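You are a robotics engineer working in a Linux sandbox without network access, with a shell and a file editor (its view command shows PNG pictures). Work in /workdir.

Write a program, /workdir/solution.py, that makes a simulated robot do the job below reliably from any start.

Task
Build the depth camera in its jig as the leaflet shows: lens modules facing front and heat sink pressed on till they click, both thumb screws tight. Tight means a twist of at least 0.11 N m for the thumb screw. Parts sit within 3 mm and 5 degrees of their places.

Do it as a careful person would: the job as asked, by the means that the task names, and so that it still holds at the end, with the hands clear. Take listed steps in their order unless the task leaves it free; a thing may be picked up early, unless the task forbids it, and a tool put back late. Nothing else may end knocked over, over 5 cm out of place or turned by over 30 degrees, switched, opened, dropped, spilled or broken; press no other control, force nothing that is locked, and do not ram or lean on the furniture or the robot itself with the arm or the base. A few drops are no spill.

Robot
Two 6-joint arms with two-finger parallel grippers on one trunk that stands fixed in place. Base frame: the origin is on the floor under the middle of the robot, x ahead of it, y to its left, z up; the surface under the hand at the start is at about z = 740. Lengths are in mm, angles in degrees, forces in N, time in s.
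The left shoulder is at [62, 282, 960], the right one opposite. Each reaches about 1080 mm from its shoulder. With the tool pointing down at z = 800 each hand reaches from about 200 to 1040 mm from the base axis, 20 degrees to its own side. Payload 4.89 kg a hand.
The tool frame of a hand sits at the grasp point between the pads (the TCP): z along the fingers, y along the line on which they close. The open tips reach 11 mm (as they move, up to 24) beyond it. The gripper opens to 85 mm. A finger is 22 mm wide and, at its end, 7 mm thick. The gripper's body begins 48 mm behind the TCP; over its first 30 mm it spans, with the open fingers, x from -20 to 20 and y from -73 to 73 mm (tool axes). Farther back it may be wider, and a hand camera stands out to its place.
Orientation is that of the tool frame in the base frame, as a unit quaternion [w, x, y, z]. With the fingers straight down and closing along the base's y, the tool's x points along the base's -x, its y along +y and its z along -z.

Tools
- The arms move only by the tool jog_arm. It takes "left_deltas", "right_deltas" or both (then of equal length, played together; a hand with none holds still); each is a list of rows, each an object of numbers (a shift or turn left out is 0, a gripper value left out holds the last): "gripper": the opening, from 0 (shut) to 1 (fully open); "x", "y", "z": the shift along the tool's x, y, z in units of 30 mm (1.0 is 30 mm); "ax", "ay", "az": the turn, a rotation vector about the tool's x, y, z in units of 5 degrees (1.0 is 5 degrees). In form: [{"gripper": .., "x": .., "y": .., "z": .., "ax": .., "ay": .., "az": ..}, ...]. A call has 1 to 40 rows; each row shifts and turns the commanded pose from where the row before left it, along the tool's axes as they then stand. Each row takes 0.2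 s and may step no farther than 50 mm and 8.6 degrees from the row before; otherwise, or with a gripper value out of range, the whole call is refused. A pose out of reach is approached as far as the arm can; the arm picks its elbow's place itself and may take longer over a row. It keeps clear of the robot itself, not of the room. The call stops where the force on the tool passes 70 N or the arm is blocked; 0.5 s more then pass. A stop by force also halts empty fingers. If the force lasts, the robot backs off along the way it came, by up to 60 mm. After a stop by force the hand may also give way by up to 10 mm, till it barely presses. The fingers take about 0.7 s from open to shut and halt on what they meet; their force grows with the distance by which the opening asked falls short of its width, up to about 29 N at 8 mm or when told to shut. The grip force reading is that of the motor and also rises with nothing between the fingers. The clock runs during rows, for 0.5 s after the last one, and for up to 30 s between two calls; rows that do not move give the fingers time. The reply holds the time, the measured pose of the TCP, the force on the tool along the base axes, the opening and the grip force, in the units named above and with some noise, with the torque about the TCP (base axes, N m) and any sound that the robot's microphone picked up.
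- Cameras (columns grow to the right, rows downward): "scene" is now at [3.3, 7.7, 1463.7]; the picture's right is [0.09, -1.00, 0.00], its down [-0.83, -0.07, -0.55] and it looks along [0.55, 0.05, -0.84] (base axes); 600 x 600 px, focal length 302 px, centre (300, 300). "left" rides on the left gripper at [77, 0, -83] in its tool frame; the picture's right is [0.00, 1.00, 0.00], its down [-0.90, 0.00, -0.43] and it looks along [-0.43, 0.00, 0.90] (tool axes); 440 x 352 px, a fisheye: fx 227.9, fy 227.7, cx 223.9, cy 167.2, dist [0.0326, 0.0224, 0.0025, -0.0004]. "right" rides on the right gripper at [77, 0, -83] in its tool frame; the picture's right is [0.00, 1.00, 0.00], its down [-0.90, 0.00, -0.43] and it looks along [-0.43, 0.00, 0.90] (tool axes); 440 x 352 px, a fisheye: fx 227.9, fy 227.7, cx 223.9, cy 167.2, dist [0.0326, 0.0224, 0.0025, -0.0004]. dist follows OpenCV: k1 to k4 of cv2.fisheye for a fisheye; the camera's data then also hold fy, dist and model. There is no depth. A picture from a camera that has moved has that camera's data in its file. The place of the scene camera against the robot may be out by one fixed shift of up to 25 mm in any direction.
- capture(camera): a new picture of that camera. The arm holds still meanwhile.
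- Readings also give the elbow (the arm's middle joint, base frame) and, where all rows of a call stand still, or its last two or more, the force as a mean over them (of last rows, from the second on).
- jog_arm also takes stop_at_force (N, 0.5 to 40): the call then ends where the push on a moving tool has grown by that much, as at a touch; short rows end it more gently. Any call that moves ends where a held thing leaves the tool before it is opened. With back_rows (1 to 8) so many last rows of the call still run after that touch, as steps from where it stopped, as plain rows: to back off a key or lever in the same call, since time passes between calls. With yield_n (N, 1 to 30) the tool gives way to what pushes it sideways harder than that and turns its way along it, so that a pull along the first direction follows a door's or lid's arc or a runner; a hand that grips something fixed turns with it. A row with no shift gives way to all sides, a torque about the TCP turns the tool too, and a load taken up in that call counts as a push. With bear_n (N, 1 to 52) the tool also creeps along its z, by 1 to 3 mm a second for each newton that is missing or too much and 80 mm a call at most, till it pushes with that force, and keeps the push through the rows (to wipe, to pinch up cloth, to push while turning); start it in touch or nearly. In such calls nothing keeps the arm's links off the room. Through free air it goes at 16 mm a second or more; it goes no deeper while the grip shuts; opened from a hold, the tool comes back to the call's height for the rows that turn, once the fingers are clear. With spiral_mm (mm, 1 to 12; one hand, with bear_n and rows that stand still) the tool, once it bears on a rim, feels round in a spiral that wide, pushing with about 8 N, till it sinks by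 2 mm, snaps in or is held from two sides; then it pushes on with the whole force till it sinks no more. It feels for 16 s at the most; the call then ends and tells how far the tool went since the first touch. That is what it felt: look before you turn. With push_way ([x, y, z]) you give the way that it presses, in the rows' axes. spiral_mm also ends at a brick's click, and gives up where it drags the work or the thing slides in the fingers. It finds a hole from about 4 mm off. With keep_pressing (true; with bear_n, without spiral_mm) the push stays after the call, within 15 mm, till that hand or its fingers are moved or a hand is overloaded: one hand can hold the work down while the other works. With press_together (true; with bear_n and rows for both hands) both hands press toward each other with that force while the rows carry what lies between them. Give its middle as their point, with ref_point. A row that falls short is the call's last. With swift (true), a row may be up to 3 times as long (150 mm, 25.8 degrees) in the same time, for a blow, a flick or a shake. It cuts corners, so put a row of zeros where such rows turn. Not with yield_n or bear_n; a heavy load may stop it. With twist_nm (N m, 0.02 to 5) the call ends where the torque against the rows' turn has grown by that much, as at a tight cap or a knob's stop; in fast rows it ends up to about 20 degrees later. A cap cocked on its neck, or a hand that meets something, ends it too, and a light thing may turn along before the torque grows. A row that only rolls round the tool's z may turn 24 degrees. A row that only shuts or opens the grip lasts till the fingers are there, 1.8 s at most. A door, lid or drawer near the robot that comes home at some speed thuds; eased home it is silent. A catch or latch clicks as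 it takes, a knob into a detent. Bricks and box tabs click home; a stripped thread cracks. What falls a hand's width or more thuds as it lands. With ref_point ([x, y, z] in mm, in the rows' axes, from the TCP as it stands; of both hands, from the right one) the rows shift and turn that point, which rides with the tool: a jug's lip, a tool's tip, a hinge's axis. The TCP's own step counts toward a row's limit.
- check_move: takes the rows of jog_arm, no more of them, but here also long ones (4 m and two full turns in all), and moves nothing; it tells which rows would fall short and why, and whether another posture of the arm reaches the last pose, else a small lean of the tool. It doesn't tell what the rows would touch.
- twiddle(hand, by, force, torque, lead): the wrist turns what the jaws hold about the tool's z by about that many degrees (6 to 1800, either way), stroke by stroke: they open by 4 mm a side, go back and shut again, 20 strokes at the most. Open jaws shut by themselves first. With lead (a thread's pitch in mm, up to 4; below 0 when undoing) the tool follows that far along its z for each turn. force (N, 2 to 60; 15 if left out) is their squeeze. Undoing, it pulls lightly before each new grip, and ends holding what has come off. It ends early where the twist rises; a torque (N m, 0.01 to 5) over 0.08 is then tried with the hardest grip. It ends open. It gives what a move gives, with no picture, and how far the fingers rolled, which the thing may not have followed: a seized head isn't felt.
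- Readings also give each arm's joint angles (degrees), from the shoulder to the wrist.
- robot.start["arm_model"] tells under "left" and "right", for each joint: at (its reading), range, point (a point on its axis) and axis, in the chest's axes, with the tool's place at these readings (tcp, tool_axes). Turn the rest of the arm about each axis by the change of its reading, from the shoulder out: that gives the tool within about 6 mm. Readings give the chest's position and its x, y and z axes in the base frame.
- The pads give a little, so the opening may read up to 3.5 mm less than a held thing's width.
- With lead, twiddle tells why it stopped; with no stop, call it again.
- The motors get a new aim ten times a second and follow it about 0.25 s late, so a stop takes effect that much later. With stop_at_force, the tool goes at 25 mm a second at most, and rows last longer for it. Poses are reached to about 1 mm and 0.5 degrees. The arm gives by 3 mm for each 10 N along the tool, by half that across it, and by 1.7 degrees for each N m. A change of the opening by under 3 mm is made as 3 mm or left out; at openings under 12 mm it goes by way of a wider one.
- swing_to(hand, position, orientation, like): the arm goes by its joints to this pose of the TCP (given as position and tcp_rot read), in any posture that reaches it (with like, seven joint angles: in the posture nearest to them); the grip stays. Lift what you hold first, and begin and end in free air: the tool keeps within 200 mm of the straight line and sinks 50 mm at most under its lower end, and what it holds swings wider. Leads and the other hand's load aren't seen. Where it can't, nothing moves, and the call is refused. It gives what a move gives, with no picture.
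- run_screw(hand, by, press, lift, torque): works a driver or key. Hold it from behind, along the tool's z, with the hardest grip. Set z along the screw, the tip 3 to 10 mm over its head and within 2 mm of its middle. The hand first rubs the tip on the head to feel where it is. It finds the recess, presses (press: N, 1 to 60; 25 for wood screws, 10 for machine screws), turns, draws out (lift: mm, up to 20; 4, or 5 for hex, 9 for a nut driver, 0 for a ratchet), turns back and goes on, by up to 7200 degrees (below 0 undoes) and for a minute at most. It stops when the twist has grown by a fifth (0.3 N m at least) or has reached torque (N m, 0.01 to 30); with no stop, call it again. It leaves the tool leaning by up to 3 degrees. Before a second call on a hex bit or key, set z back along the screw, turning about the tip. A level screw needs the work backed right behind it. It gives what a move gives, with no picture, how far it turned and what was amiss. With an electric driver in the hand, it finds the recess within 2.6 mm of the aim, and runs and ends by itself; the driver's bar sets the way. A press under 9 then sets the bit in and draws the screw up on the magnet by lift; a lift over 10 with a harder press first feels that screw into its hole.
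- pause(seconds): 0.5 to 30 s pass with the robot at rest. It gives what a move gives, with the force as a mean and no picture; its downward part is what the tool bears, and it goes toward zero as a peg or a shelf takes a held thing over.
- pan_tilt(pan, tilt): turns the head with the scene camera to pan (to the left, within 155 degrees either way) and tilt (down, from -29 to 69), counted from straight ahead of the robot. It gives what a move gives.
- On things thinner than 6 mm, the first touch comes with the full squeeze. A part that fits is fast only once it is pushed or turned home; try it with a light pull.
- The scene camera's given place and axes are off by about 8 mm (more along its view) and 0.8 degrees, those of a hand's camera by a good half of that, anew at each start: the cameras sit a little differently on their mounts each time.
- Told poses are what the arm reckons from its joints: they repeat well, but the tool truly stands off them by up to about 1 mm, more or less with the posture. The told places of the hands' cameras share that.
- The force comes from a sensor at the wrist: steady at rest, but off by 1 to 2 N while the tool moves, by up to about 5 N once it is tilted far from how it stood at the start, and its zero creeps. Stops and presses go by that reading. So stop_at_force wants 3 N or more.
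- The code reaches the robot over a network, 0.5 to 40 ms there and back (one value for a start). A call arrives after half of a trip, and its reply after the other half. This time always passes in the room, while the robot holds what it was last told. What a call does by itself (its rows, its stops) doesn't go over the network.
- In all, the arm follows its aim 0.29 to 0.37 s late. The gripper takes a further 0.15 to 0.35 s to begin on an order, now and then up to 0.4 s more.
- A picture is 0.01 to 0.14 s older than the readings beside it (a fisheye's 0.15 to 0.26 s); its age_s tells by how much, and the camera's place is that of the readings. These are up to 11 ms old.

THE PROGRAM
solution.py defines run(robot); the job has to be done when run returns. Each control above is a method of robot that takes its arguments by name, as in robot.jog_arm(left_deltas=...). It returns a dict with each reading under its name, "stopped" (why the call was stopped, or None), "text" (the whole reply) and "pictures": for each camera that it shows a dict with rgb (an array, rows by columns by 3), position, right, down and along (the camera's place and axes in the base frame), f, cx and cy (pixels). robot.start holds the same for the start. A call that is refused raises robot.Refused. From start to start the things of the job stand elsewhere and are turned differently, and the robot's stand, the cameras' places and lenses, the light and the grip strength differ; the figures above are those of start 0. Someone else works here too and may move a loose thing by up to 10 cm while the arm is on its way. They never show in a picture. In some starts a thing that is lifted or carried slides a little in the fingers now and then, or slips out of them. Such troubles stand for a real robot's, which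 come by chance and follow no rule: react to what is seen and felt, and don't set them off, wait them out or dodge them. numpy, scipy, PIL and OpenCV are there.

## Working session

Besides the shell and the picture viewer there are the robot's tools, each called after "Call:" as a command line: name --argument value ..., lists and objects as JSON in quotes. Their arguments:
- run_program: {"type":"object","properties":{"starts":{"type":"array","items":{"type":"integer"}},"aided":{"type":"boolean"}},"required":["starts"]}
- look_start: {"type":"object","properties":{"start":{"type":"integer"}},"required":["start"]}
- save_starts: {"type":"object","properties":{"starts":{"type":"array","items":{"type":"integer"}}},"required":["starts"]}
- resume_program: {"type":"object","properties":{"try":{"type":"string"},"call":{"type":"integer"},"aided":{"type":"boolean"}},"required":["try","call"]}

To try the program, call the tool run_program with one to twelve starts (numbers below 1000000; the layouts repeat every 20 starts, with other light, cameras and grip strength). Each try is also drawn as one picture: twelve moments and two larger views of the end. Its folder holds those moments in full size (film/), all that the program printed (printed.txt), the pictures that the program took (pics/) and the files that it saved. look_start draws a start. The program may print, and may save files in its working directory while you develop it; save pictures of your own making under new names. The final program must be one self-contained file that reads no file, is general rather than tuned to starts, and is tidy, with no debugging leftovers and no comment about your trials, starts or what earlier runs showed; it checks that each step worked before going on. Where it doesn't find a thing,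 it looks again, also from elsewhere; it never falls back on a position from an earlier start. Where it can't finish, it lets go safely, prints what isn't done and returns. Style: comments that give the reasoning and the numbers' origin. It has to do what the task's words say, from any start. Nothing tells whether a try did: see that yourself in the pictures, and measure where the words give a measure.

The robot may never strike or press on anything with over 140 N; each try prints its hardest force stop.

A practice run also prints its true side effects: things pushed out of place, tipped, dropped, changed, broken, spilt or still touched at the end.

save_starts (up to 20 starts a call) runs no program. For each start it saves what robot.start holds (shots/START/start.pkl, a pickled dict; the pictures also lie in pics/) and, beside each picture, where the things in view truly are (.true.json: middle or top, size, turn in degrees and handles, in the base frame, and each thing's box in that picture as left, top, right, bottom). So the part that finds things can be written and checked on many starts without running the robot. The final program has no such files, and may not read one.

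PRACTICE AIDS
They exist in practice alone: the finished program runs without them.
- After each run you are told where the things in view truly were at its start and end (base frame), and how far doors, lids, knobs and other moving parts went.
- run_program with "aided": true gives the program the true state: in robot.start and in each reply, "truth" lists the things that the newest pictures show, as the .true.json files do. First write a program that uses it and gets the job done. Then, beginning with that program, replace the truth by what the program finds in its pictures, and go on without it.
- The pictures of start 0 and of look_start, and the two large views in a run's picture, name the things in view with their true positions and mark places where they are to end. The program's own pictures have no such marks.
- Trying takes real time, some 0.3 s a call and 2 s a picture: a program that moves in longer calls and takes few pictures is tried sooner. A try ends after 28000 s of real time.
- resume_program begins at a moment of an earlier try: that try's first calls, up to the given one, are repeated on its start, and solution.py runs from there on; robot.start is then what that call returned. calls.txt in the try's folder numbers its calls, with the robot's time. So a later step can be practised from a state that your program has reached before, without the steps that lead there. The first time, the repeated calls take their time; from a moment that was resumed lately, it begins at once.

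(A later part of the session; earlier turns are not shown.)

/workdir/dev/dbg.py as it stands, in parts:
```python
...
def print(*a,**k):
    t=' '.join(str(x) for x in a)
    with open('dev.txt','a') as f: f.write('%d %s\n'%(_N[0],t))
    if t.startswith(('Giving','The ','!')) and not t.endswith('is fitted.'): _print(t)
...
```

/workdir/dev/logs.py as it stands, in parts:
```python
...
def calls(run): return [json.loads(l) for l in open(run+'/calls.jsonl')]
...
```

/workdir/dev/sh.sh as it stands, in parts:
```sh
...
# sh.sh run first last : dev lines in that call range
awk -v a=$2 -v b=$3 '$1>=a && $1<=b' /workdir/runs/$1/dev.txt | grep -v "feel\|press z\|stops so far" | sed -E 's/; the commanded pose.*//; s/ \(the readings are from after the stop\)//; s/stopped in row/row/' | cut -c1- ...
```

```bash
cd /workdir && for s in 54 55 60; do echo == $s; grep "sink" runs/020_start$s/dev.txt | sed -n '/DROP\|left the tool/,$p' | sed -E 's/; the commanded pose.*//; s/\.0\b//g' | cut -c1-170 | head -14; done; echo == 56; sed -n '/The cover: DROP/,$p' runs/020_start56/dev.txt | sed -E 's/\.0\b//g'| cut -c1-170 | head -12; python3 - <<'EOF'
import json
for s,n in((54,'heat sink'),(55,'heat sink'),(60,'heat sink'),(56,'camera cover')):
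    last=None
    for i,l in enumerate(open(f'/workdir/runs/020_start{s}/calls.jsonl')):
        c=json.loads(l)
        for t in c.get('truth',[]):
            if t['name']==n and (t['centre'],t['tilt'])!=last: last=(t['centre'],t['tilt']); print(s,i+1,t['centre'],t['yaw'],t['tilt'],end=' | ')
    print()
EOF
```

```text
== 54
248 The heat sink: DROP row 11.
252 sightings heat sink [(0.61, [825, -110, 758]), (0.95, [819, 10, 757]), (0.63, [810, 151, 760]), (0.75, [571, 2, 756]), (0.02, [484, 26, 752])]
263 make_out heat sink [819.  10. 757.] -> [818.57, 9.42, 761.23] [-128.7, -125.83, -0] tilt 180 sure 0.41
272 make_out heat sink [571.   2. 756.] -> [578.38, -4.44, 758.31] [-95.63, -77.06, 65.02] tilt 112 sure 0.32
281 make_out heat sink [810. 151. 760.] -> [818.66, 142.7, 740] [0, -0.01, 87.53] tilt 0 sure 0.32
285 sightings heat sink [(0.59, [805, 124, 753]), (0.54, [807, 181, 754]), (0.03, [526, 507, 749]), (0.43, [714, 95, 756])]
294 make_out heat sink [805. 124. 753.] -> [824.92, 138.04, 748.35] [18.53, -22, -90.75] tilt 26 sure 0.33
303 make_out heat sink [807. 181. 754.] -> [824.06, 146.42, 744.92] [-24.75, -21.8, 86.23] tilt 30 sure 0.31
312 make_out heat sink [714.  95. 756.] -> [703.3, 87.54, 749.01] [-3.82, -88.84, -152.53] tilt 60 sure 0.27
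317 sightings heat sink [(0.66, [648, 72, 759]), (0.48, [804, -6, 754]), (0.03, [619, 181, 755]), (-0.47, [524, 209, 753]), (-0.07, [663, 195, 762])]
327 make_out heat sink [648.  72. 759.] -> [642.92, 63.01, 760.32] [0, 0.01, -167.92] tilt 0 sure 0.39
338 make_out heat sink [804.  -6. 754.] -> [825.88, 0.34, 751.06] [53.99, -46.24, -82.45] tilt 64 sure 0.35
347 make_out heat sink [619. 181. 755.] -> [621.98, 199.39, 758.7] [105.01, 21.38, 9.45] tilt 107 sure 0.00
359 sightings heat sink [(0.47, [575, 503, 753]), (-0.17, [464, 510, 751]), (0.57, [628, 102, 748]), (-0.1, [699, 212, 754]), (-0.14, [807, 175, 759])]
== 55
282 The heat sink: the left arm stopped: stopped in row 7 (left hand): the held thing left the tool
286 sightings heat sink [(1.23, [607, 281, 752]), (0.5, [623, 454, 750]), (0.28, [590, 547, 751]), (0.71, [673, 455, 749])]
295 make_out heat sink [607. 281. 752.] -> [596.16, 276.93, 754] [60.38, 81.61, 81.61] tilt 90 sure 0.68
296 plan heat sink cost 72 open 50 rest pick [621.76, 284.76, 771.77] [158.8, 23.74, -65.78] lean 45 roll -163 end [637.21, 282.75, 771.78] [-0, -135, -0] lean 45 roll 0 
298 hover heat sink [0.1, -0.01, 1.16] [0, -0.17, -0] share 0.36 paint -0.21
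299 The heat sink: it is no longer where it was.
308 make_out heat sink [605. 280. 754.] -> [596.09, 276.93, 754] [60.44, 81.53, 81.53] tilt 90 sure 0.75
309 plan heat sink cost 72 open 50 rest pick [621.7, 284.71, 771.77] [158.85, 23.59, -65.8] lean 45 roll -163 end [637.21, 282.75, 771.78] [-0, -135, -0] lean 45 roll 0 r
311 hover heat sink [-0.2, -0.01, 0.99] [0, 0.02, -0] share 0.33 paint -0.19
312 The heat sink: it is no longer where it was.
321 make_out heat sink [605. 280. 754.] -> [595.99, 276.76, 754] [60.38, 81.63, 81.63] tilt 90 sure 0.68
322 plan heat sink cost 72 open 50 rest pick [621.59, 284.6, 771.77] [158.78, 23.77, -65.78] lean 45 roll -163 end [637.21, 282.75, 771.78] [-0, -135, -0] lean 45 roll 0 
324 hover heat sink [0.02, -0.02, 1.88] [0, -0.09, -0] share 0.33 paint -0.18
325 The heat sink: it is no longer where it was.
== 60
275 The heat sink: DROP row 9.
279 sightings heat sink [(0.69, [880, -45, 757]), (0.85, [710, 130, 755]), (0.48, [885, -69, 755]), (0.37, [872, 41, 761]), (0.39, [698, 30, 766])]
288 make_out heat sink [710. 130. 755.] -> [719.45, 150.03, 760.79] [101.93, -73.95, -53.44] tilt 118 sure 0.46
302 make_out heat sink [880. -45. 757.] -> [879.38, -14.43, 755.38] [53.17, -48.79, -78] tilt 66 sure 0.31
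317 make_out heat sink [885. -69. 755.] -> [883.28, -83.38, 758.97] [-104.78, 5.58, -27.63] tilt 103 sure 0.17
321 sightings heat sink [(0.58, [877, 340, 757]), (0.41, [870, 302, 752]), (0.36, [624, 101, 762]), (0.49, [627, 504, 748]), (0.21, [861, 260, 754])]
330 make_out heat sink [877. 340. 757.] -> [902.31, 342.6, 758.15] [13.48, -93.66, -114.86] tilt 76 sure 0.08
339 make_out heat sink [627. 504. 748.] -> [624.76, 506.12, 757.7] [179.97, 3.17, 0.01] tilt 180 sure 0.02
348 make_out heat sink [870. 302. 752.] -> [907.22, 283.64, 755.77] [87.05, -87.12, -57.05] tilt 114 sure 0.56
353 sightings heat sink [(1.13, [706, 143, 756]), (0.77, [556, 175, 756]), (0.43, [671, -52, 752]), (0.08, [700, 36, 764]), (0.06, [878, 5, 754])]
363 make_out heat sink [706. 143. 756.] -> [699.82, 147.79, 750.42] [63.9, 71.19, 86.9] tilt 84 sure 0.61
364 plan heat sink cost 107 open 50 rest pick [720.82, 150.1, 773.38] [-170.84, -22.51, 37.4] lean 25 roll -154 end [603.79, 329.93, 768.33] [31.29, -116.78, 18.07] lean 
366 hover heat sink [-0.53, -0.1, 1.46] [-0.02, -0.21, -0.02] share 0.27 paint 0.49
367 The heat sink: it is no longer where it was.
== 56
450 The cover: DROP row 14.
454 sightings cover [(0.63, [703, 29, 751])]
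463 make_out cover [703.  29. 751.] -> [698.64, 26.91, 749] [0, 0, 50.95] tilt 0 sure 0.17
467 sightings cover [(0.61, [691, 26, 773])]
476 make_out cover [691.  26. 773.] -> [706.4, 29.3, 749] [0, -0, 144.23] tilt 0 sure 0.12
481 sightings cover [(0.61, [694, 18, 781]), (-0.72, [867, 314, 754])]
491 make_out cover [694.  18. 781.] -> [693.92, 22.51, 745.02] [-0, -0, 56.73] tilt 0 sure 0.12
501 make_out cover [867. 314. 754.] -> [934.14, 305.64, 750.94] [-0, 0.01, -2.48] tilt 0 sure 0.18
514 sightings cover [(0.51, [692, 33, 763])]
523 make_out cover [692.  33. 763.] -> [697.49, 21.4, 747.19] [0, 0, -132.7] tilt 0 sure 0.18
536 sightings cover [(0.32, [688, 14, 760])]
546 make_out cover [688.  14. 760.] -> [687.52, 24.34, 749] [0, 0, 60.07] tilt 0 sure 0.13
54 1 [616.0, 374.0, 754.0] -72.0 0 | 54 244 [616.0, 374.0, 764.0] -72.0 0 | 54 245 [643.0, 64.0, 769.0] 12.0 90 | 54 595 [641.0, 64.0, 769.0] 13.0 90 | 54 612 [641.0, 65.0, 769.0] 13.0 90 | 54 613 [641.0, 64.0, 769.0] 13.0 90 | 54 644 [642.0, 64.0, 769.0] 13.0 90 | 54 645 [641.0, 64.0, 769.0] 13.0 90 | 
55 1 [706.0, 329.0, 754.0] -177.0 0 | 55 258 [706.0, 329.0, 764.0] -177.0 0 | 55 259 [620.0, 282.0, 784.0] -90.0 90 | 55 261 [620.0, 283.0, 768.0] -90.0 90 | 55 262 [620.0, 283.0, 754.0] -90.0 90 | 55 279 [620.0, 283.0, 764.0] -90.0 90 | 55 280 [605.0, 280.0, 754.0] -73.0 90 | 
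60 1 [689.0, 344.0, 754.0] -96.0 0 | 60 270 [689.0, 343.0, 754.0] -96.0 0 | 60 271 [689.0, 343.0, 763.0] -96.0 0 | 60 272 [709.0, 149.0, 752.0] 104.0 170 | 
56 1 [679.0, -116.0, 755.0] 145.0 0 | 56 446 [679.0, -116.0, 765.0] 145.0 0 | 56 447 [691.0, 21.0, 790.0] -130.0 30 | 56 448 [691.0, 19.0, 789.0] -132.0 29 | 
```

```bash
cd /workdir && ls && wc -l src/*.py && cat build.sh && cat src/a_geom.py src/b_shape.py
```

```text
__pycache__
build.sh
crop.py
dev
mont.py
pics
runs
shots
solution.py
src
src_v1
src_v2
start0
tl.py
v
   92 src/a_geom.py
  167 src/b_shape.py
  164 src/c_parts.py
  195 src/d_view.py
  149 src/e_find.py
  142 src/f_arm.py
  219 src/g_table.py
  227 src/h_bench.py
  149 src/i_plan.py
  346 src/j_job.py
 1850 total
#!/bin/bash
# build.sh [extra dev files]: solution.py = src/* + extras
cd /workdir; cat src/*.py "$@" > solution.py; python3 -m py_compile solution.py
import re
from collections import namedtuple
from contextlib import suppress
from functools import cached_property, lru_cache

import cv2
import numpy as np
from scipy import ndimage
from scipy.spatial.transform import Rotation

# ---------------------------------------------------------------------------
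# Poses are 4 x 4 matrices in mm; angles are in degrees.
# ---------------------------------------------------------------------------
X, Y, UP = np.eye(3)


def unit(v):
    v = np.asarray(v, float)
    return v / np.maximum(np.linalg.norm(v, axis=-1, keepdims=True), 1e-12)


def pose(position=(0, 0, 0), axes=None):
    T = np.eye(4)
    T[:3, 3] = position
    if axes is not None:
        T[:3, :3] = axes
    return T


def shift(x=0.0, y=0.0, z=0.0):
    return pose((x, y, z))


def turn(x=0.0, y=0.0, z=0.0):
    """The pose that turns by the rotation vector (x, y, z)."""
    return pose(axes=cv2.Rodrigues(np.radians([x, y, z], dtype=float))[0])


def motion(six):
    """The pose of three shifts and a rotation vector."""
    return shift(*six[:3]) @ turn(*six[3:])


def around(point, T):
    """The turn T, made about that point."""
    return shift(*point) @ T @ shift(*np.negative(point))


def inv(T):
    return pose(-T[:3, :3].T @ T[:3, 3], T[:3, :3].T)


def apply(T, points):
    return np.asarray(points, float) @ T[:3, :3].T + T[:3, 3]


def rotvec(T):
    return Rotation.from_matrix(T[:3, :3]).as_rotvec(degrees=True)


def apart(A, B):
    """The distance and the angle between two poses."""
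    return np.linalg.norm(A[:3, 3] - B[:3, 3]), np.linalg.norm(rotvec(inv(A) @ B))


def angle(a, b):
    return np.degrees(np.arccos(np.clip(unit(a) @ unit(b), -1, 1)))


def heading(v):
    return np.degrees(np.arctan2(v[1], v[0]))


def wrap(a):
    return (a + 180) % 360 - 180


def level(bearing):
    """The horizontal unit vector of that heading."""
    return np.array([np.cos(np.radians(bearing)), np.sin(np.radians(bearing)), 0.0])


def tipping(a, b):
    """The shortest turn, as a rotation vector, that takes direction a to b."""
    return unit(np.cross(a, b)) * angle(a, b)


def frame(position, z, y):
    """The pose whose z axis is z and whose y axis is as near to y as can be."""
    z = unit(z)
    x = unit(np.cross(y, z))
    return pose(position, np.stack([x, np.cross(z, x), z], 1))


# ---------------------------------------------------------------------------
# Shapes: the edges and colours that a camera sees of a thing, and the solids that it is made of.
# ---------------------------------------------------------------------------
SIGHT_LINES = unit(np.random.default_rng(0).normal(size=(400, 3)))    # about 10 degrees apart


def spokes_round(axis, n):
    t = 2 * np.pi * np.arange(n)[:, None] / n
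    return np.cos(t) * np.eye(3)[(axis + 1) % 3] + np.sin(t) * np.eye(3)[(axis + 2) % 3]


class Shape:
    """Points along edges, painted patches of surface, and the boxes and rods that block a view or a finger."""

    def __init__(self, spacing=2.0, grain=4.0):
        self.spacing, self.grain = spacing, grain
        self.points, self.tangents = np.zeros((0, 3)), np.zeros((0, 3))
        self.boxes, self.rods, self.patches = [], [], []

    def count(self, length):
        return max(1, int(round(length / self.spacing)))

    def add(self, points, tangents):
        self.points = np.vstack([self.points, points])
        self.tangents = np.vstack([self.tangents, np.broadcast_to(tangents, points.shape)])

    def line(self, a, b):
        a, b = np.array(a, float), np.array(b, float)
        length = np.linalg.norm(b - a)
        margin = min(1.0 / length, 0.4)    # corners blur into each other: keep 1 mm off them
        n = self.count(length)
        t = margin + (1 - 2 * margin) * (np.arange(n) + 0.5) / n
        self.add(a + t[:, None] * (b - a), (b - a) / length)

    def loop(self, corners):
        for a, b in zip(corners, corners[1:] + corners[:1]):
            self.line(a, b)

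    def rectangle(self, x0, x1, y0, y1, z):
        self.loop([(x0, y0, z), (x1, y0, z), (x1, y1, z), (x0, y1, z)])

    def circle(self, centre, radius, axis=2):
        spokes = spokes_round(axis, max(10, self.count(2 * np.pi * radius)))
        self.add(centre + radius * spokes, np.cross(np.eye(3)[axis], spokes))

    def steps(self, a, b):
        n = max(1, int(round((b - a) / self.grain)))
        return a + (b - a) * (np.arange(n) + 0.5) / n

    def face(self, low, high, axis, side, paint):
        """Paints the lower (side -1) or upper (1) face across that axis of the box from low to high."""
        ticks = [self.steps(a, b) for a, b in zip(low, high)]
        ticks[axis] = [high[axis] if side > 0 else low[axis]]
        points = np.stack(np.meshgrid(*ticks), -1).reshape(-1, 3)
        area = np.prod(np.delete(np.subtract(high, low), axis)) / len(points)
        self.patches += [(p, side * area * np.eye(3)[axis], paint) for p in points]

    def box(self, x0, x1, y0, y1, z0, z1, edges="top sides foot", paint=None):
        (x0, x1), (y0, y1) = sorted((x0, x1)), sorted((y0, y1))
        self.boxes.append([(x0, y0, z0), (x1, y1, z1)])
        for axis in range(3 if paint else 0):
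            for side in (-1, 1):
                self.face(*self.boxes[-1], axis, side, paint)
        if "top" in edges:
            self.rectangle(x0, x1, y0, y1, z1)
        if "foot" in edges:
            self.rectangle(x0, x1, y0, y1, z0)
        if "sides" in edges:
            for x in (x0, x1):
                for y in (y0, y1):
                    self.line((x, y, z0), (x, y, z1))

    def rod(self, start, length, radius, axis=2, edges="top sides foot", paint=None):
        start, along = np.array(start, float), np.eye(3)[axis]
        self.rods.append((start, length, radius, axis, self.count(length) if "sides" in edges else 0))
        if "foot" in edges:
            self.circle(start, radius, axis)
        if "top" in edges:
            self.circle(start + length * along, radius, axis)
        if paint:
            spokes, heights = spokes_round(axis, max(8, int(7 * radius / self.grain))), self.steps(0, length)
            wall, end = 2 * np.pi * radius * length / len(spokes) / len(heights), np.pi * radius ** 2 / len(spokes) / 2
            for spoke in spokes:
                self.patches += [(start + radius * spoke + h * along, wall * spoke, paint) for h in heights]
                for r in (0.5 * radius, 0.87 * radius):    # two rings of equal area
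                    self.patches += [(start + r * spoke, -end * along, paint),
                                     (start + r * spoke + length * along, end * along, paint)]

    @cached_property
    def skin(self):
        """The patches that lie open: their places, their outward normals as long as their areas, their paints."""
        points, normals, paints = (np.array(column) for column in zip(*self.patches))
        bare = self.distance(points + 0.2 * unit(normals)) > 0
        return points[bare].astype(np.float32), normals[bare].astype(np.float32), paints[bare]

    @cached_property
    def skin_in_sight(self):
        """For each of SIGHT_LINES, which patches of the skin are not hidden by the shape itself."""
        return np.array([~self.hides(self.skin[0], self.centre + 200 * line) for line in SIGHT_LINES])

    @cached_property
    def hull(self):
        """Points along the edges of the solids, to measure how near they come to another shape."""
        wire = Shape(3.0)
        for (x0, y0, z0), (x1, y1, z1) in self.boxes:
            wire.box(x0, x1, y0, y1, z0, z1)
            wire.add(np.array(np.meshgrid((x0, x1), (y0, y1), (z0, z1))).reshape(3, -1).T, UP)
        for start, length, radius, axis, _ in self.rods:
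            wire.rod(start, length, radius, axis)
        return wire.points

    @cached_property
    def centre(self):
        return (self.hull.min(0) + self.hull.max(0)) / 2

    @cached_property
    def radius(self):
        return np.linalg.norm(self.hull - self.centre, axis=1).max()

    def distance(self, points):
        """How far each point is from the solids; below 0 inside them."""
        beyond = [np.maximum(np.subtract(low, points), points - high) for low, high in self.boxes]
        for start, length, radius, axis, _ in self.rods:
            p = points - start
            beyond.append(np.stack([np.linalg.norm(np.delete(p, axis, 1), axis=1) - radius,
                                    np.abs(p[:, axis] - length / 2) - length / 2], 1))
        return np.min([np.linalg.norm(np.maximum(b, 0), axis=1) + np.minimum(b.max(1), 0) for b in beyond], 0)

    def edges(self, eye):
        """All edge points and directions, with the outlines of the rods as seen from eye."""
        points, tangents = [self.points], [self.tangents]
        for start, length, radius, axis, n in self.rods:
            along = np.eye(3)[axis]
            to_eye = (eye - start) * (1 - along)
            c = min(radius / max(np.linalg.norm(to_eye), 1e-6), 1.0)
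            spine = start + along * (1 + (length - 2) * (np.arange(n)[:, None] + 0.5) / max(n, 1))
            for side in (-1, 1):
                out = c * unit(to_eye) + side * np.sqrt(1 - c * c) * np.cross(along, unit(to_eye))
                points.append(spine + radius * out)
                tangents.append(np.tile(along, (n, 1)))
        return np.vstack(points), np.vstack(tangents)

    def hides(self, points, eye, grow=-0.05):
        """Which of the points lie behind the solids, each grown by that much, as seen from eye."""
        d = eye - points
        d = np.where(np.abs(d) < 1e-9, 1e-9, d)
        hidden = np.zeros(len(points), bool)
        if self.boxes:
            b = np.array(self.boxes, float)
            t0 = (b[:, 0, None] - grow - points) / d
            t1 = (b[:, 1, None] + grow - points) / d
            enter, leave = np.minimum(t0, t1).max(2), np.maximum(t0, t1).min(2)
            hidden |= ((enter < leave) & (leave > 0) & (enter < 1)).any(0)
        for start, length, radius, axis, _ in self.rods:
            across = [i for i in range(3) if i != axis]
            p, q = (points - start)[:, across], d[:, across]
            a, b = (q * q).sum(1), (p * q).sum(1)
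            square = b * b - a * ((p * p).sum(1) - (radius + grow) ** 2)
            root = np.sqrt(np.maximum(square, 0))
            t0 = (start[axis] - grow - points[:, axis]) / d[:, axis]
            t1 = (start[axis] + length + grow - points[:, axis]) / d[:, axis]
            enter = np.maximum((-b - root) / a, np.minimum(t0, t1))
            leave = np.minimum((root - b) / a, np.maximum(t0, t1))
            hidden |= (square > 0) & (enter < leave) & (leave > 0) & (enter < 1)
        return hidden
```

```bash
cd /workdir && cat src/c_parts.py src/d_view.py
```

```text
# ---------------------------------------------------------------------------
# The things. All sizes were measured on the parts with the hand cameras.
# Each part's frame is that of the finished camera seen from its front: x to the
# right, y to the back, z up.
# ---------------------------------------------------------------------------
BENCH_Z = 740.0      # the task's figure for the bench top
PAD_Z = 745.0        # the foam pads are 5 mm thick
JIG_Z = 750.0        # the jig's plate is 10 mm thick

CASE_FLOOR, CASE_TOP = 4.0, 36.0
POSTS = [(-40.0, 48.0), (40.0, 48.0)]
SOCKETS = {"red": (-30.0, -27.0), "yellow": (0.0, -27.0), "blue": (30.0, -27.0), "heat sink": (0.0, 27.0)}
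BOARD_TOP, CHIP_TOP, CAN_TOP = 2.0, 2.7, 16.0
BOARD_IN_CASE = shift(0, -7, 8.3)   # the board's holes (y = 29) on the case's pins (y = 22)
PLATE_IN_CASE = shift(0, -55.8, CASE_FLOOR + 15.7)
COVER_IN_CASE = shift(0, 0, CASE_TOP + 4)
HEAD_RADIUS, HEAD_HEIGHT, SHAFT_LENGTH = 9.0, 13.5, 9.3


def case_shape():
    """The case with its jig; the origin is the middle of the case's underside."""
    s = Shape(3.0, 12.0)
    s.box(-51.5, 51.5, -61, 61, 0, CASE_FLOOR, "", "beige")
    s.box(-51.5, 51.5, 58.3, 61, 0, CASE_TOP, "", "beige")
    s.loop([(x, y, CASE_TOP) for x, y in [(-51.4, -60.9), (-51.4, 60.9), (51.4, 60.9), (51.4, -60.9),
                                          (48.6, -60.9), (48.6, 58.1), (-48.6, 58.1), (-48.6, -60.9)]])
    s.line((-48, 58.1, CASE_FLOOR), (48, 58.1, CASE_FLOOR))
    s.box(-76.7, 76.7, -83.4, 83.4, -10, -0.3, "top")
    for k in (-1, 1):
        s.box(k * 48.6, k * 51.4, -60.9, 60.9, 0, CASE_TOP, "", "beige")
        s.line((k * 48.6, -50, CASE_FLOOR), (k * 48.6, 58, CASE_FLOOR))
        s.rod((k * 40, 48.1, CASE_FLOOR), CASE_TOP - CASE_FLOOR, 5.75, paint="yellow")
        s.circle((k * 40, 48.1, CASE_TOP), 2.6)
        for y0, y1 in ((-60.9, -58.7), (-53.5, -51.3)):
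            s.box(k * 43.7, k * 48.6, y0, y1, CASE_FLOOR, 33.8, "top")
        for j in (-1, 1):
            s.line((k * 51.4, j * 60.9, 10), (k * 51.4, j * 60.9, CASE_TOP))
            s.circle((k * 69.1, j * 76.1, -0.3), 4.9)
            s.box(k * 30, k * 52, j * 61.5, j * 71.5, -0.3, 2.5, "", "black")
            s.box(k * 52, k * 62, j * 35, j * 71.5, -0.3, 8, "", "black")
    return s


def pad_shape(side):
    """The origin is the middle of the top. The left pad has rails, the right one tubes and the plate's holder."""
    s = Shape(4.0, 12.0)
    s.box(-115, 115, -100, 100, BENCH_Z - PAD_Z, 0, "top")
    s.face(*s.boxes[-1], 2, 1, "pink")
    if side == "left":
        for x in (19.5, 69.5):
            s.box(x - 3.5, x + 3.5, 2, 86, 0, 8, "top")
    else:
        s.box(-81, 21, -80.5, -69.5, 0, 8, "top")
        for y in (0, 60):
            s.rod((75, y, 0), 16, 10)
    return s


def board_shape():
    """The origin is the middle of the board's underside. The metal can is its handle."""
    s = Shape(2.5, 6.0)
    s.box(-41.8, 41.8, -40.8, 40.8, 0, BOARD_TOP, "top")
    s.face(*s.boxes[-1], 2, 1, "green")
    s.box(-19.8, 19.8, -1.8, 9.7, BOARD_TOP, CAN_TOP - 0.3, "top sides")
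    s.face(*s.boxes[-1], 2, 1, "grey")
    s.box(-8.2, 8.2, 19.8, 34.2, BOARD_TOP, 2.5, "top")
    for k in (-1, 1):
        s.circle((k * 33, 29, BOARD_TOP), 2.65)
    for name, (x, y) in SOCKETS.items():
        a, b = (18.55, 9.55) if name == "heat sink" else (9.55, 8.55)
        for wall in (0, 1.95):
            s.rectangle(x - a - wall, x + a + wall, y - b - wall, y + b + wall, 4.6)
        for k in (-1, 1):
            for wall in ((x + k * a, x + k * (a + 1.95), y - b, y + b), (x - a, x + a, y + k * b, y + k * (b + 1.95))):
                s.box(*wall, BOARD_TOP, 4.5, "")
                s.face(*s.boxes[-1], 2, 1, "black" if name == "heat sink" else name)
    return s


def lens_shape(paint):
    """The origin is the middle of the foot; the barrel points to -y. Only its chamfer tells the foot from a flank."""
    s = Shape(1.5, 4.0)
    s.box(-9, 9, -8, 8, 2, 19, paint=paint)
    s.box(-7.9, 7.9, -6.9, 6.9, 0, 2, "foot", paint)
    s.rod((0, -13, 10.8), 5, 5.75, axis=1, paint="black")
    return s


def sink_shape():
    """The origin is the middle of the foot; five fins run along x. Its flanks mirror whatever it stands on."""
    s = Shape(2.0, 4.0)
    s.box(-17.9, 17.9, -9, 9, 0, 17.7, "top sides", "odd")
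    s.face(*s.boxes[-1], 2, 1, "fins")
    for y in np.arange(-7.1, 8, 2.03):
        s.line((-17, y, 17.7), (17, y, 17.7))
    return s


def plate_shape():
    """The origin is the plate's middle. It has three windows and four chamfered corners."""
    s = Shape(2.0, 5.0)
    s.box(-47.4, 47.4, -1.85, 1.85, -12.1, 12.1, "")
    s.box(-44.2, 44.2, -1.85, 1.85, -15.3, 15.3, "", "teal")
    s.patches = [(p, *rest) for p, *rest in s.patches if min(np.hypot(p[0] - x, p[2]) for x in (-30, 0, 30)) > 9.5]
    half = [(44.2, -15.3), (47.4, -12.1), (47.4, 12.1), (44.2, 15.3)]
    outline = half + [(-x, -z) for x, z in half]
    for face in (-1, 1):
        s.loop([(x, 1.85 * face, z) for x, z in outline])
        for x in (-30, 0, 30):
            s.circle((x, 2.3 * face, 0), 9.4, axis=1)
    for x, z in outline:
        s.line((x, -1.85, z), (x, 1.85, z))
    return s


def cover_shape():
    """The origin is the middle of the upper face; a rim under the cover fits into the case."""
    s = Shape(3.0, 8.0)
    s.box(-51.3, 51.3, -60.9, 60.9, -4, 0, "top")
    s.face(*s.boxes[-1], 2, 1, "beige")
    s.box(-47, 47, -50, 40, -7, -4, "")
    s.box(-7.35, 7.35, -33.6, 29.1, 0, 11.6)
    s.face(*s.boxes[-1], 2, 1, "beige")
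    for x, y in POSTS:
        s.circle((x, y, 0), 3.0)
        s.circle((x, y, 0), 3.0)    # twice, for only the holes tell the back from the front
    return s


def screw_shape():
    """The origin is where the shaft meets the head; z points out of the head."""
    s = Shape(1.5, 3.5)
    # The head's rims and the tip are rounded: their edges show 0.9 mm short of the ends.
    s.rod((0, 0, 0.9), HEAD_HEIGHT - 1.7, HEAD_RADIUS, paint="black")
    s.rod((0, 0, 0.9 - SHAFT_LENGTH), SHAFT_LENGTH, 2.3, edges="sides foot", paint="steel")
    return s


def tip_reach(gap):
    """How far the finger tips stand beyond the TCP: they swing on 57.5 mm links, from 11 mm (open) to 24."""
    return np.sqrt(57.5 ** 2 - (gap / 2 - 5.5) ** 2) - 33.0


@lru_cache(maxsize=64)
def hand_shape(gap, camera=False):
    """The gripper in its tool frame. Its edges are those of the pads that face the camera."""
    s, tip = Shape(1.5), tip_reach(gap)
    for k in (-1, 1):
        inner, outer = k * (gap / 2 + 1.4), k * (gap / 2 + 6.6)
        s.loop([(11, inner, tip - 3.9), (11, outer, tip - 3.9), (11, outer, tip - 37.9), (11, inner, tip - 37.9)])
        s.box(-11, 11, k * gap / 2, k * (gap / 2 + 7), tip - 38, tip, "")
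        s.box(-8, 8, k * gap / 2, k * (gap / 2 + 13), tip - 38, tip - 6, "")
        s.box(-13, 13, k * gap / 2, k * (gap / 2 + 20), tip - 50, tip - 34, "")
        s.box(-19, 19, k * (gap / 2 + 1), k * (gap / 2 + 32), -60, tip - 45, "")
    s.box(-20, 20, -73, 73, -90, -52, "")
    s.box(-60, 40, -45, 45, -150, -75, "")
    if camera:
        s.box(40, 100, -25, 25, -130, -76, "")
    return s


CASE = case_shape()


# ---------------------------------------------------------------------------
# Pictures, and fitting shapes to their edges.
# ---------------------------------------------------------------------------
MOUNT = frame((77, 0, -83), (-0.430, 0, 0.903), (-0.903, 0, -0.430))    # a hand's camera in its tool frame

# A paint is told by the log ratios of red and of blue to green, after dividing by the bench's grey. Light and
# shade move it along a line: the table gives the two ends and the scatter round it, as measured in the pictures.
PAINTS = {"red": ((0.5, 0), (1.2, -0.07), 0.15), "yellow": ((0.2, -0.5), (0.25, -1.3), 0.15),
          "blue": ((-0.05, 0.35), (-0.5, 0.55), 0.12), "green": ((-0.15, -0.13), (-0.8, -0.48), 0.1),
          "teal": ((-0.12, 0.06), (-0.6, 0.12), 0.06), "beige": ((0.06, -0.07), (0.08, -0.16), 0.04),
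          "pink": ((0.2, 0.025), (0.35, 0.02), 0.07), "grey": ((0, 0), (0, 0.02), 0.09),
          "black": ((0, 0), (0.1, 0.02), 0.13)}


def bench_colour(rgb):
    """The commonest of the nearly neutral colours in a picture."""
    pixels = cv2.blur(rgb.astype(np.float32), (5, 5))[::3, ::3].reshape(-1, 3)
    pixels = pixels[(pixels.min(1) > 70) & (pixels.max(1) < 245)]
    tints = np.log(pixels[:, [0, 2]] / pixels[:, [1]])
    counts = ndimage.gaussian_filter(np.histogram2d(*tints.T, 40, [[-0.2, 0.2]] * 2)[0], 1)
    commonest = np.array(np.unravel_index(counts.argmax(), counts.shape)) / 100 - 0.195
    return np.median(pixels[np.linalg.norm(tints - commonest, axis=1) < 0.025], 0)


class View:
    """One picture of a hand camera, with all that tells where it was taken from."""

    def __init__(self, picture, arm):
        self.rgb = picture["rgb"]
        # Scaled to one mean brightness, so that edge strengths mean the same in any light.
        self.image = self.rgb.astype(np.float32) * np.float32(140 / max(np.percentile(self.rgb, 70), 20))
        self.size = np.array(self.rgb.shape[1::-1])
        self.focal = np.array([picture["f"], picture["fy"]])
        self.centre = np.array([picture["cx"], picture["cy"]])
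        self.dist = np.asarray(picture["dist"], float)
        self.arm, self.tool, self.gap = arm, arm.pose, arm.gap
        self.hand = hand_shape(round(arm.gap, 1))

    @property
    def pose(self):
        # The place told with the picture is some mm out; the tool's reading and the calibrated mount are not.
        return self.tool @ MOUNT @ self.arm.mount_error

    def pixels(self, local):
        """Points in the camera's own frame to pixels, by OpenCV's fisheye model."""
        r = np.maximum(np.hypot(local[..., 0], local[..., 1]), 1e-9)
        t = np.arctan2(r, local[..., 2])
        bent = t * np.polyval([*self.dist[::-1], 1.0], t * t)
        return local[..., :2] * (bent / r)[..., None] * self.focal + self.centre

    def project(self, points):
        return self.pixels(apply(inv(self.pose), points))

    def rays(self, uv):
        m = (np.asarray(uv, float) - self.centre) / self.focal
        bent = np.maximum(np.linalg.norm(m, axis=-1), 1e-9)
        t = bent
        for _ in range(10):
            t = bent / np.polyval([*self.dist[::-1], 1.0], t * t)
        local = np.concatenate([m * (np.sin(t) / bent)[..., None], np.cos(t)[..., None]], -1)
        return local @ self.pose[:3, :3].T

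    def on_plane(self, uv, z):
        d, eye = self.rays(uv), self.pose[:3, 3]
        return eye + d * ((z - eye[2]) / np.minimum(d[..., 2], -1e-3))[..., None]

    def sees(self, points, others=(), margin=4):
        """Which points (base frame) are in the picture and hidden neither by the hand nor by the others."""
        uv, eye = self.project(points), self.pose[:3, 3]
        free = ((uv > margin) & (uv < self.size - 1 - margin)).all(1)
        for shape, T, grow in [(self.hand, self.tool, 1.2)] + [(s, T, -0.05) for s, T in others]:
            free &= ~shape.hides(apply(inv(T), points), apply(inv(T), eye), grow)
        return free

    @cached_property
    def open_pixels(self):
        """1 where the picture shows the room, 0 on the hand and along the border."""
        grid = np.stack(np.meshgrid(*(np.arange(1.5, n, 4) for n in self.size)), -1)
        to_tool = inv(self.tool) @ self.pose
        far = apply(inv(self.tool), self.pose[:3, 3] + 300 * self.rays(grid.reshape(-1, 2)))
        free = ~self.hand.hides(far, to_tool[:3, 3], 3.0).reshape(grid.shape[:2])
        free = np.kron(free, np.ones((4, 4), np.float32))
        return np.pad(free[1:-1, 1:-1], 1)

    @cached_property
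    def paints(self):
        """For each paint a map from 1 (the pixel has it) to -1 (it has not); 0 where nothing is known."""
        colour = cv2.GaussianBlur(self.rgb.astype(np.float32), (0, 0), 0.8) / np.float32(self.arm.white)
        logs = np.log(colour + 0.1)    # the 0.1 keeps the grain of dark pixels from looking like colour
        tint, light = logs[..., [0, 2]] - logs[..., [1]], colour.max(2)
        maps = {}
        for name, (a, b, scatter) in PAINTS.items():
            along = np.subtract(b, a)
            off = tint - a - np.clip((tint - a) @ along / (along @ along), 0, 1)[..., None] * along
            maps[name] = np.exp(-0.5 * (off ** 2).sum(2) / scatter ** 2)
        maps["black"] *= np.clip((0.68 - light) / 0.2, 0, 1)
        # Parts lie on the pads and hide them: only the bare bench speaks against a pad.
        maps["pink"] = 0.5 + 0.5 * (maps["pink"] - maps["grey"] * (1 - maps["beige"]) * (1 - maps["pink"]))
        # Bare metal has no colour of its own. It shows as grey that differs from the ground round it.
        ground = cv2.medianBlur(self.rgb, 61) / np.float32(self.arm.white)
        maps["odd"] = np.clip(np.linalg.norm(colour - ground, axis=2) / 0.3, 0, 1)
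        maps["steel"] = maps["grey"] * maps["odd"] * np.clip((light - 0.3) / 0.15, 0, 1)
        ripple = np.sqrt(cv2.GaussianBlur((light - cv2.GaussianBlur(light, (0, 0), 2)) ** 2, (0, 0), 2))
        maps["fins"] = cv2.GaussianBlur(maps["grey"] * np.maximum(maps["odd"], np.clip(ripple / 0.08, 0, 1))
                                        * np.clip((cv2.GaussianBlur(light, (0, 0), 2) - 0.4) / 0.15, 0, 1), (0, 0), 1)
        return {name: np.float32((2 * m - 1) * self.open_pixels) for name, m in maps.items()}

    def outline(self, shape, T, others=()):
        """The visible edge points of a shape: in its own frame, in the picture, and their directions there."""
        eye = apply(inv(T), self.pose[:3, 3])
        points, tangents = shape.edges(eye)
        placed = apply(T, points)
        uv = self.project(placed)
        d = self.project(apply(T, points + tangents)) - uv
        keep = np.linalg.norm(d, axis=1) > 0.3 * self.focal[0] / np.linalg.norm(eye)    # not seen end on
        if shape is not self.hand:
            keep &= ~shape.hides(points, eye) & self.sees(placed, others)
        return points[keep], uv[keep], unit(d[keep])


def sample(image, uv, how=cv2.INTER_LINEAR):
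    flat = np.asarray(uv, np.float32).reshape(-1, np.shape(uv)[-2], 2)
    values = cv2.remap(image, flat[..., 0], flat[..., 1], how, borderMode=cv2.BORDER_REPLICATE)
    return values.reshape(*np.shape(uv)[:-1], -1)


class Matches:
    """For each visible edge point of a shape, the colour step in the picture within reach pixels across it."""

    def __init__(self, view, shape, T, reach, others=()):
        self.view = view
        self.points, uv, along = view.outline(shape, T, others)
        self.normals = along[:, ::-1] * [-1, 1]
        self.offsets = self.weights = np.zeros(len(uv))
        self.found = uv
        if not len(uv):
            return
        s = np.arange(-reach - 1.5, reach + 1.51, 0.25)
        across = uv[:, None] + s[:, None] * self.normals[:, None]
        profile = sum(sample(view.image, across + k * along[:, None], cv2.INTER_CUBIC) for k in (-1.2, 0, 1.2)) / 3
        slope = np.linalg.norm(ndimage.gaussian_filter1d(profile, 2, axis=1, order=1) * 4, axis=2)
        before, here, after = slope[:, :-2], slope[:, 1:-1], slope[:, 2:]
        peaks = (here >= before) & (here > after) & (np.abs(s[1:-1]) <= reach)
        merit = peaks * np.minimum(here, 25) * np.exp(-0.5 * (s[1:-1] / (0.6 * reach)) ** 2)
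        best = np.arange(len(uv)), merit.argmax(1)
        a, b, c = before[best], here[best], after[best]
        # Grain alone makes steps of up to about 3 grey levels a pixel; from 15 on an edge is beyond doubt.
        self.weights = np.clip((b - 3) / 12, 0, 1) * (merit[best] > 0)
        top = s[1:-1][best[1]] + 0.125 * (a - c) / np.minimum(a - 2 * b + c, -1e-6)
        self.offsets = np.where(self.weights > 0, top, 0)
        self.found = uv + self.offsets[:, None] * self.normals

    def errors(self, in_camera):
        return ((self.view.pixels(apply(in_camera, self.points)) - self.found) * self.normals).sum(1)

    def agreement(self):
        return self.weights * np.exp(-0.5 * (self.offsets / 0.7) ** 2)


def improve(errors, x, weights, scale, sigmas):
    """One robust Gauss-Newton step on errors(x), with a pull of x towards zero as loose as sigmas."""
    e = errors(x)
    J = np.stack([(errors(x + 0.01 * d) - e) / 0.01 for d in np.eye(len(x))], 1)
    pull, step = 1 / np.asarray(sigmas, float) ** 2, np.zeros(len(x))
    for _ in range(5):
        w = weights / (1 + ((e + J @ step) / scale) ** 2) ** 2
        step = -np.linalg.solve(J.T @ (J * w[:, None]) + np.diag(pull), J.T @ (w * e) + pull * x)
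    return x + step


def fit(shape, guess, views, sigmas, reaches=(3, 2, 1.5, 1.2), others=(), about=None):
    """Moves a shape onto its edges in the views. Gives the pose and the share of the edges that agree.

    sigmas are the shifts and turns to be expected, in the frame about (the guess itself if none is given).
    """
    about = guess if about is None else about
    own, x = inv(about) @ guess, np.zeros(6)
    cameras = [inv(view.pose) @ about for view in views]
    for reach in reaches:
        sets = [Matches(view, shape, about @ motion(x) @ own, reach, others) for view in views]

        def errors(x):
            T = motion(x) @ own
            return np.concatenate([m.errors(camera @ T) for m, camera in zip(sets, cameras)])

        x = improve(errors, x, np.concatenate([m.weights for m in sets]), 0.5 * reach, sigmas)
    T = about @ motion(x) @ own
    return T, agreement(shape, T, views, others)


def agreement(shape, T, views, others=()):
    shares = np.concatenate([Matches(view, shape, T, 1.5, others).agreement() for view in views])
    return shares.sum() / (len(shares) + 8)    # a few chance hits on a mostly hidden shape must not count
```

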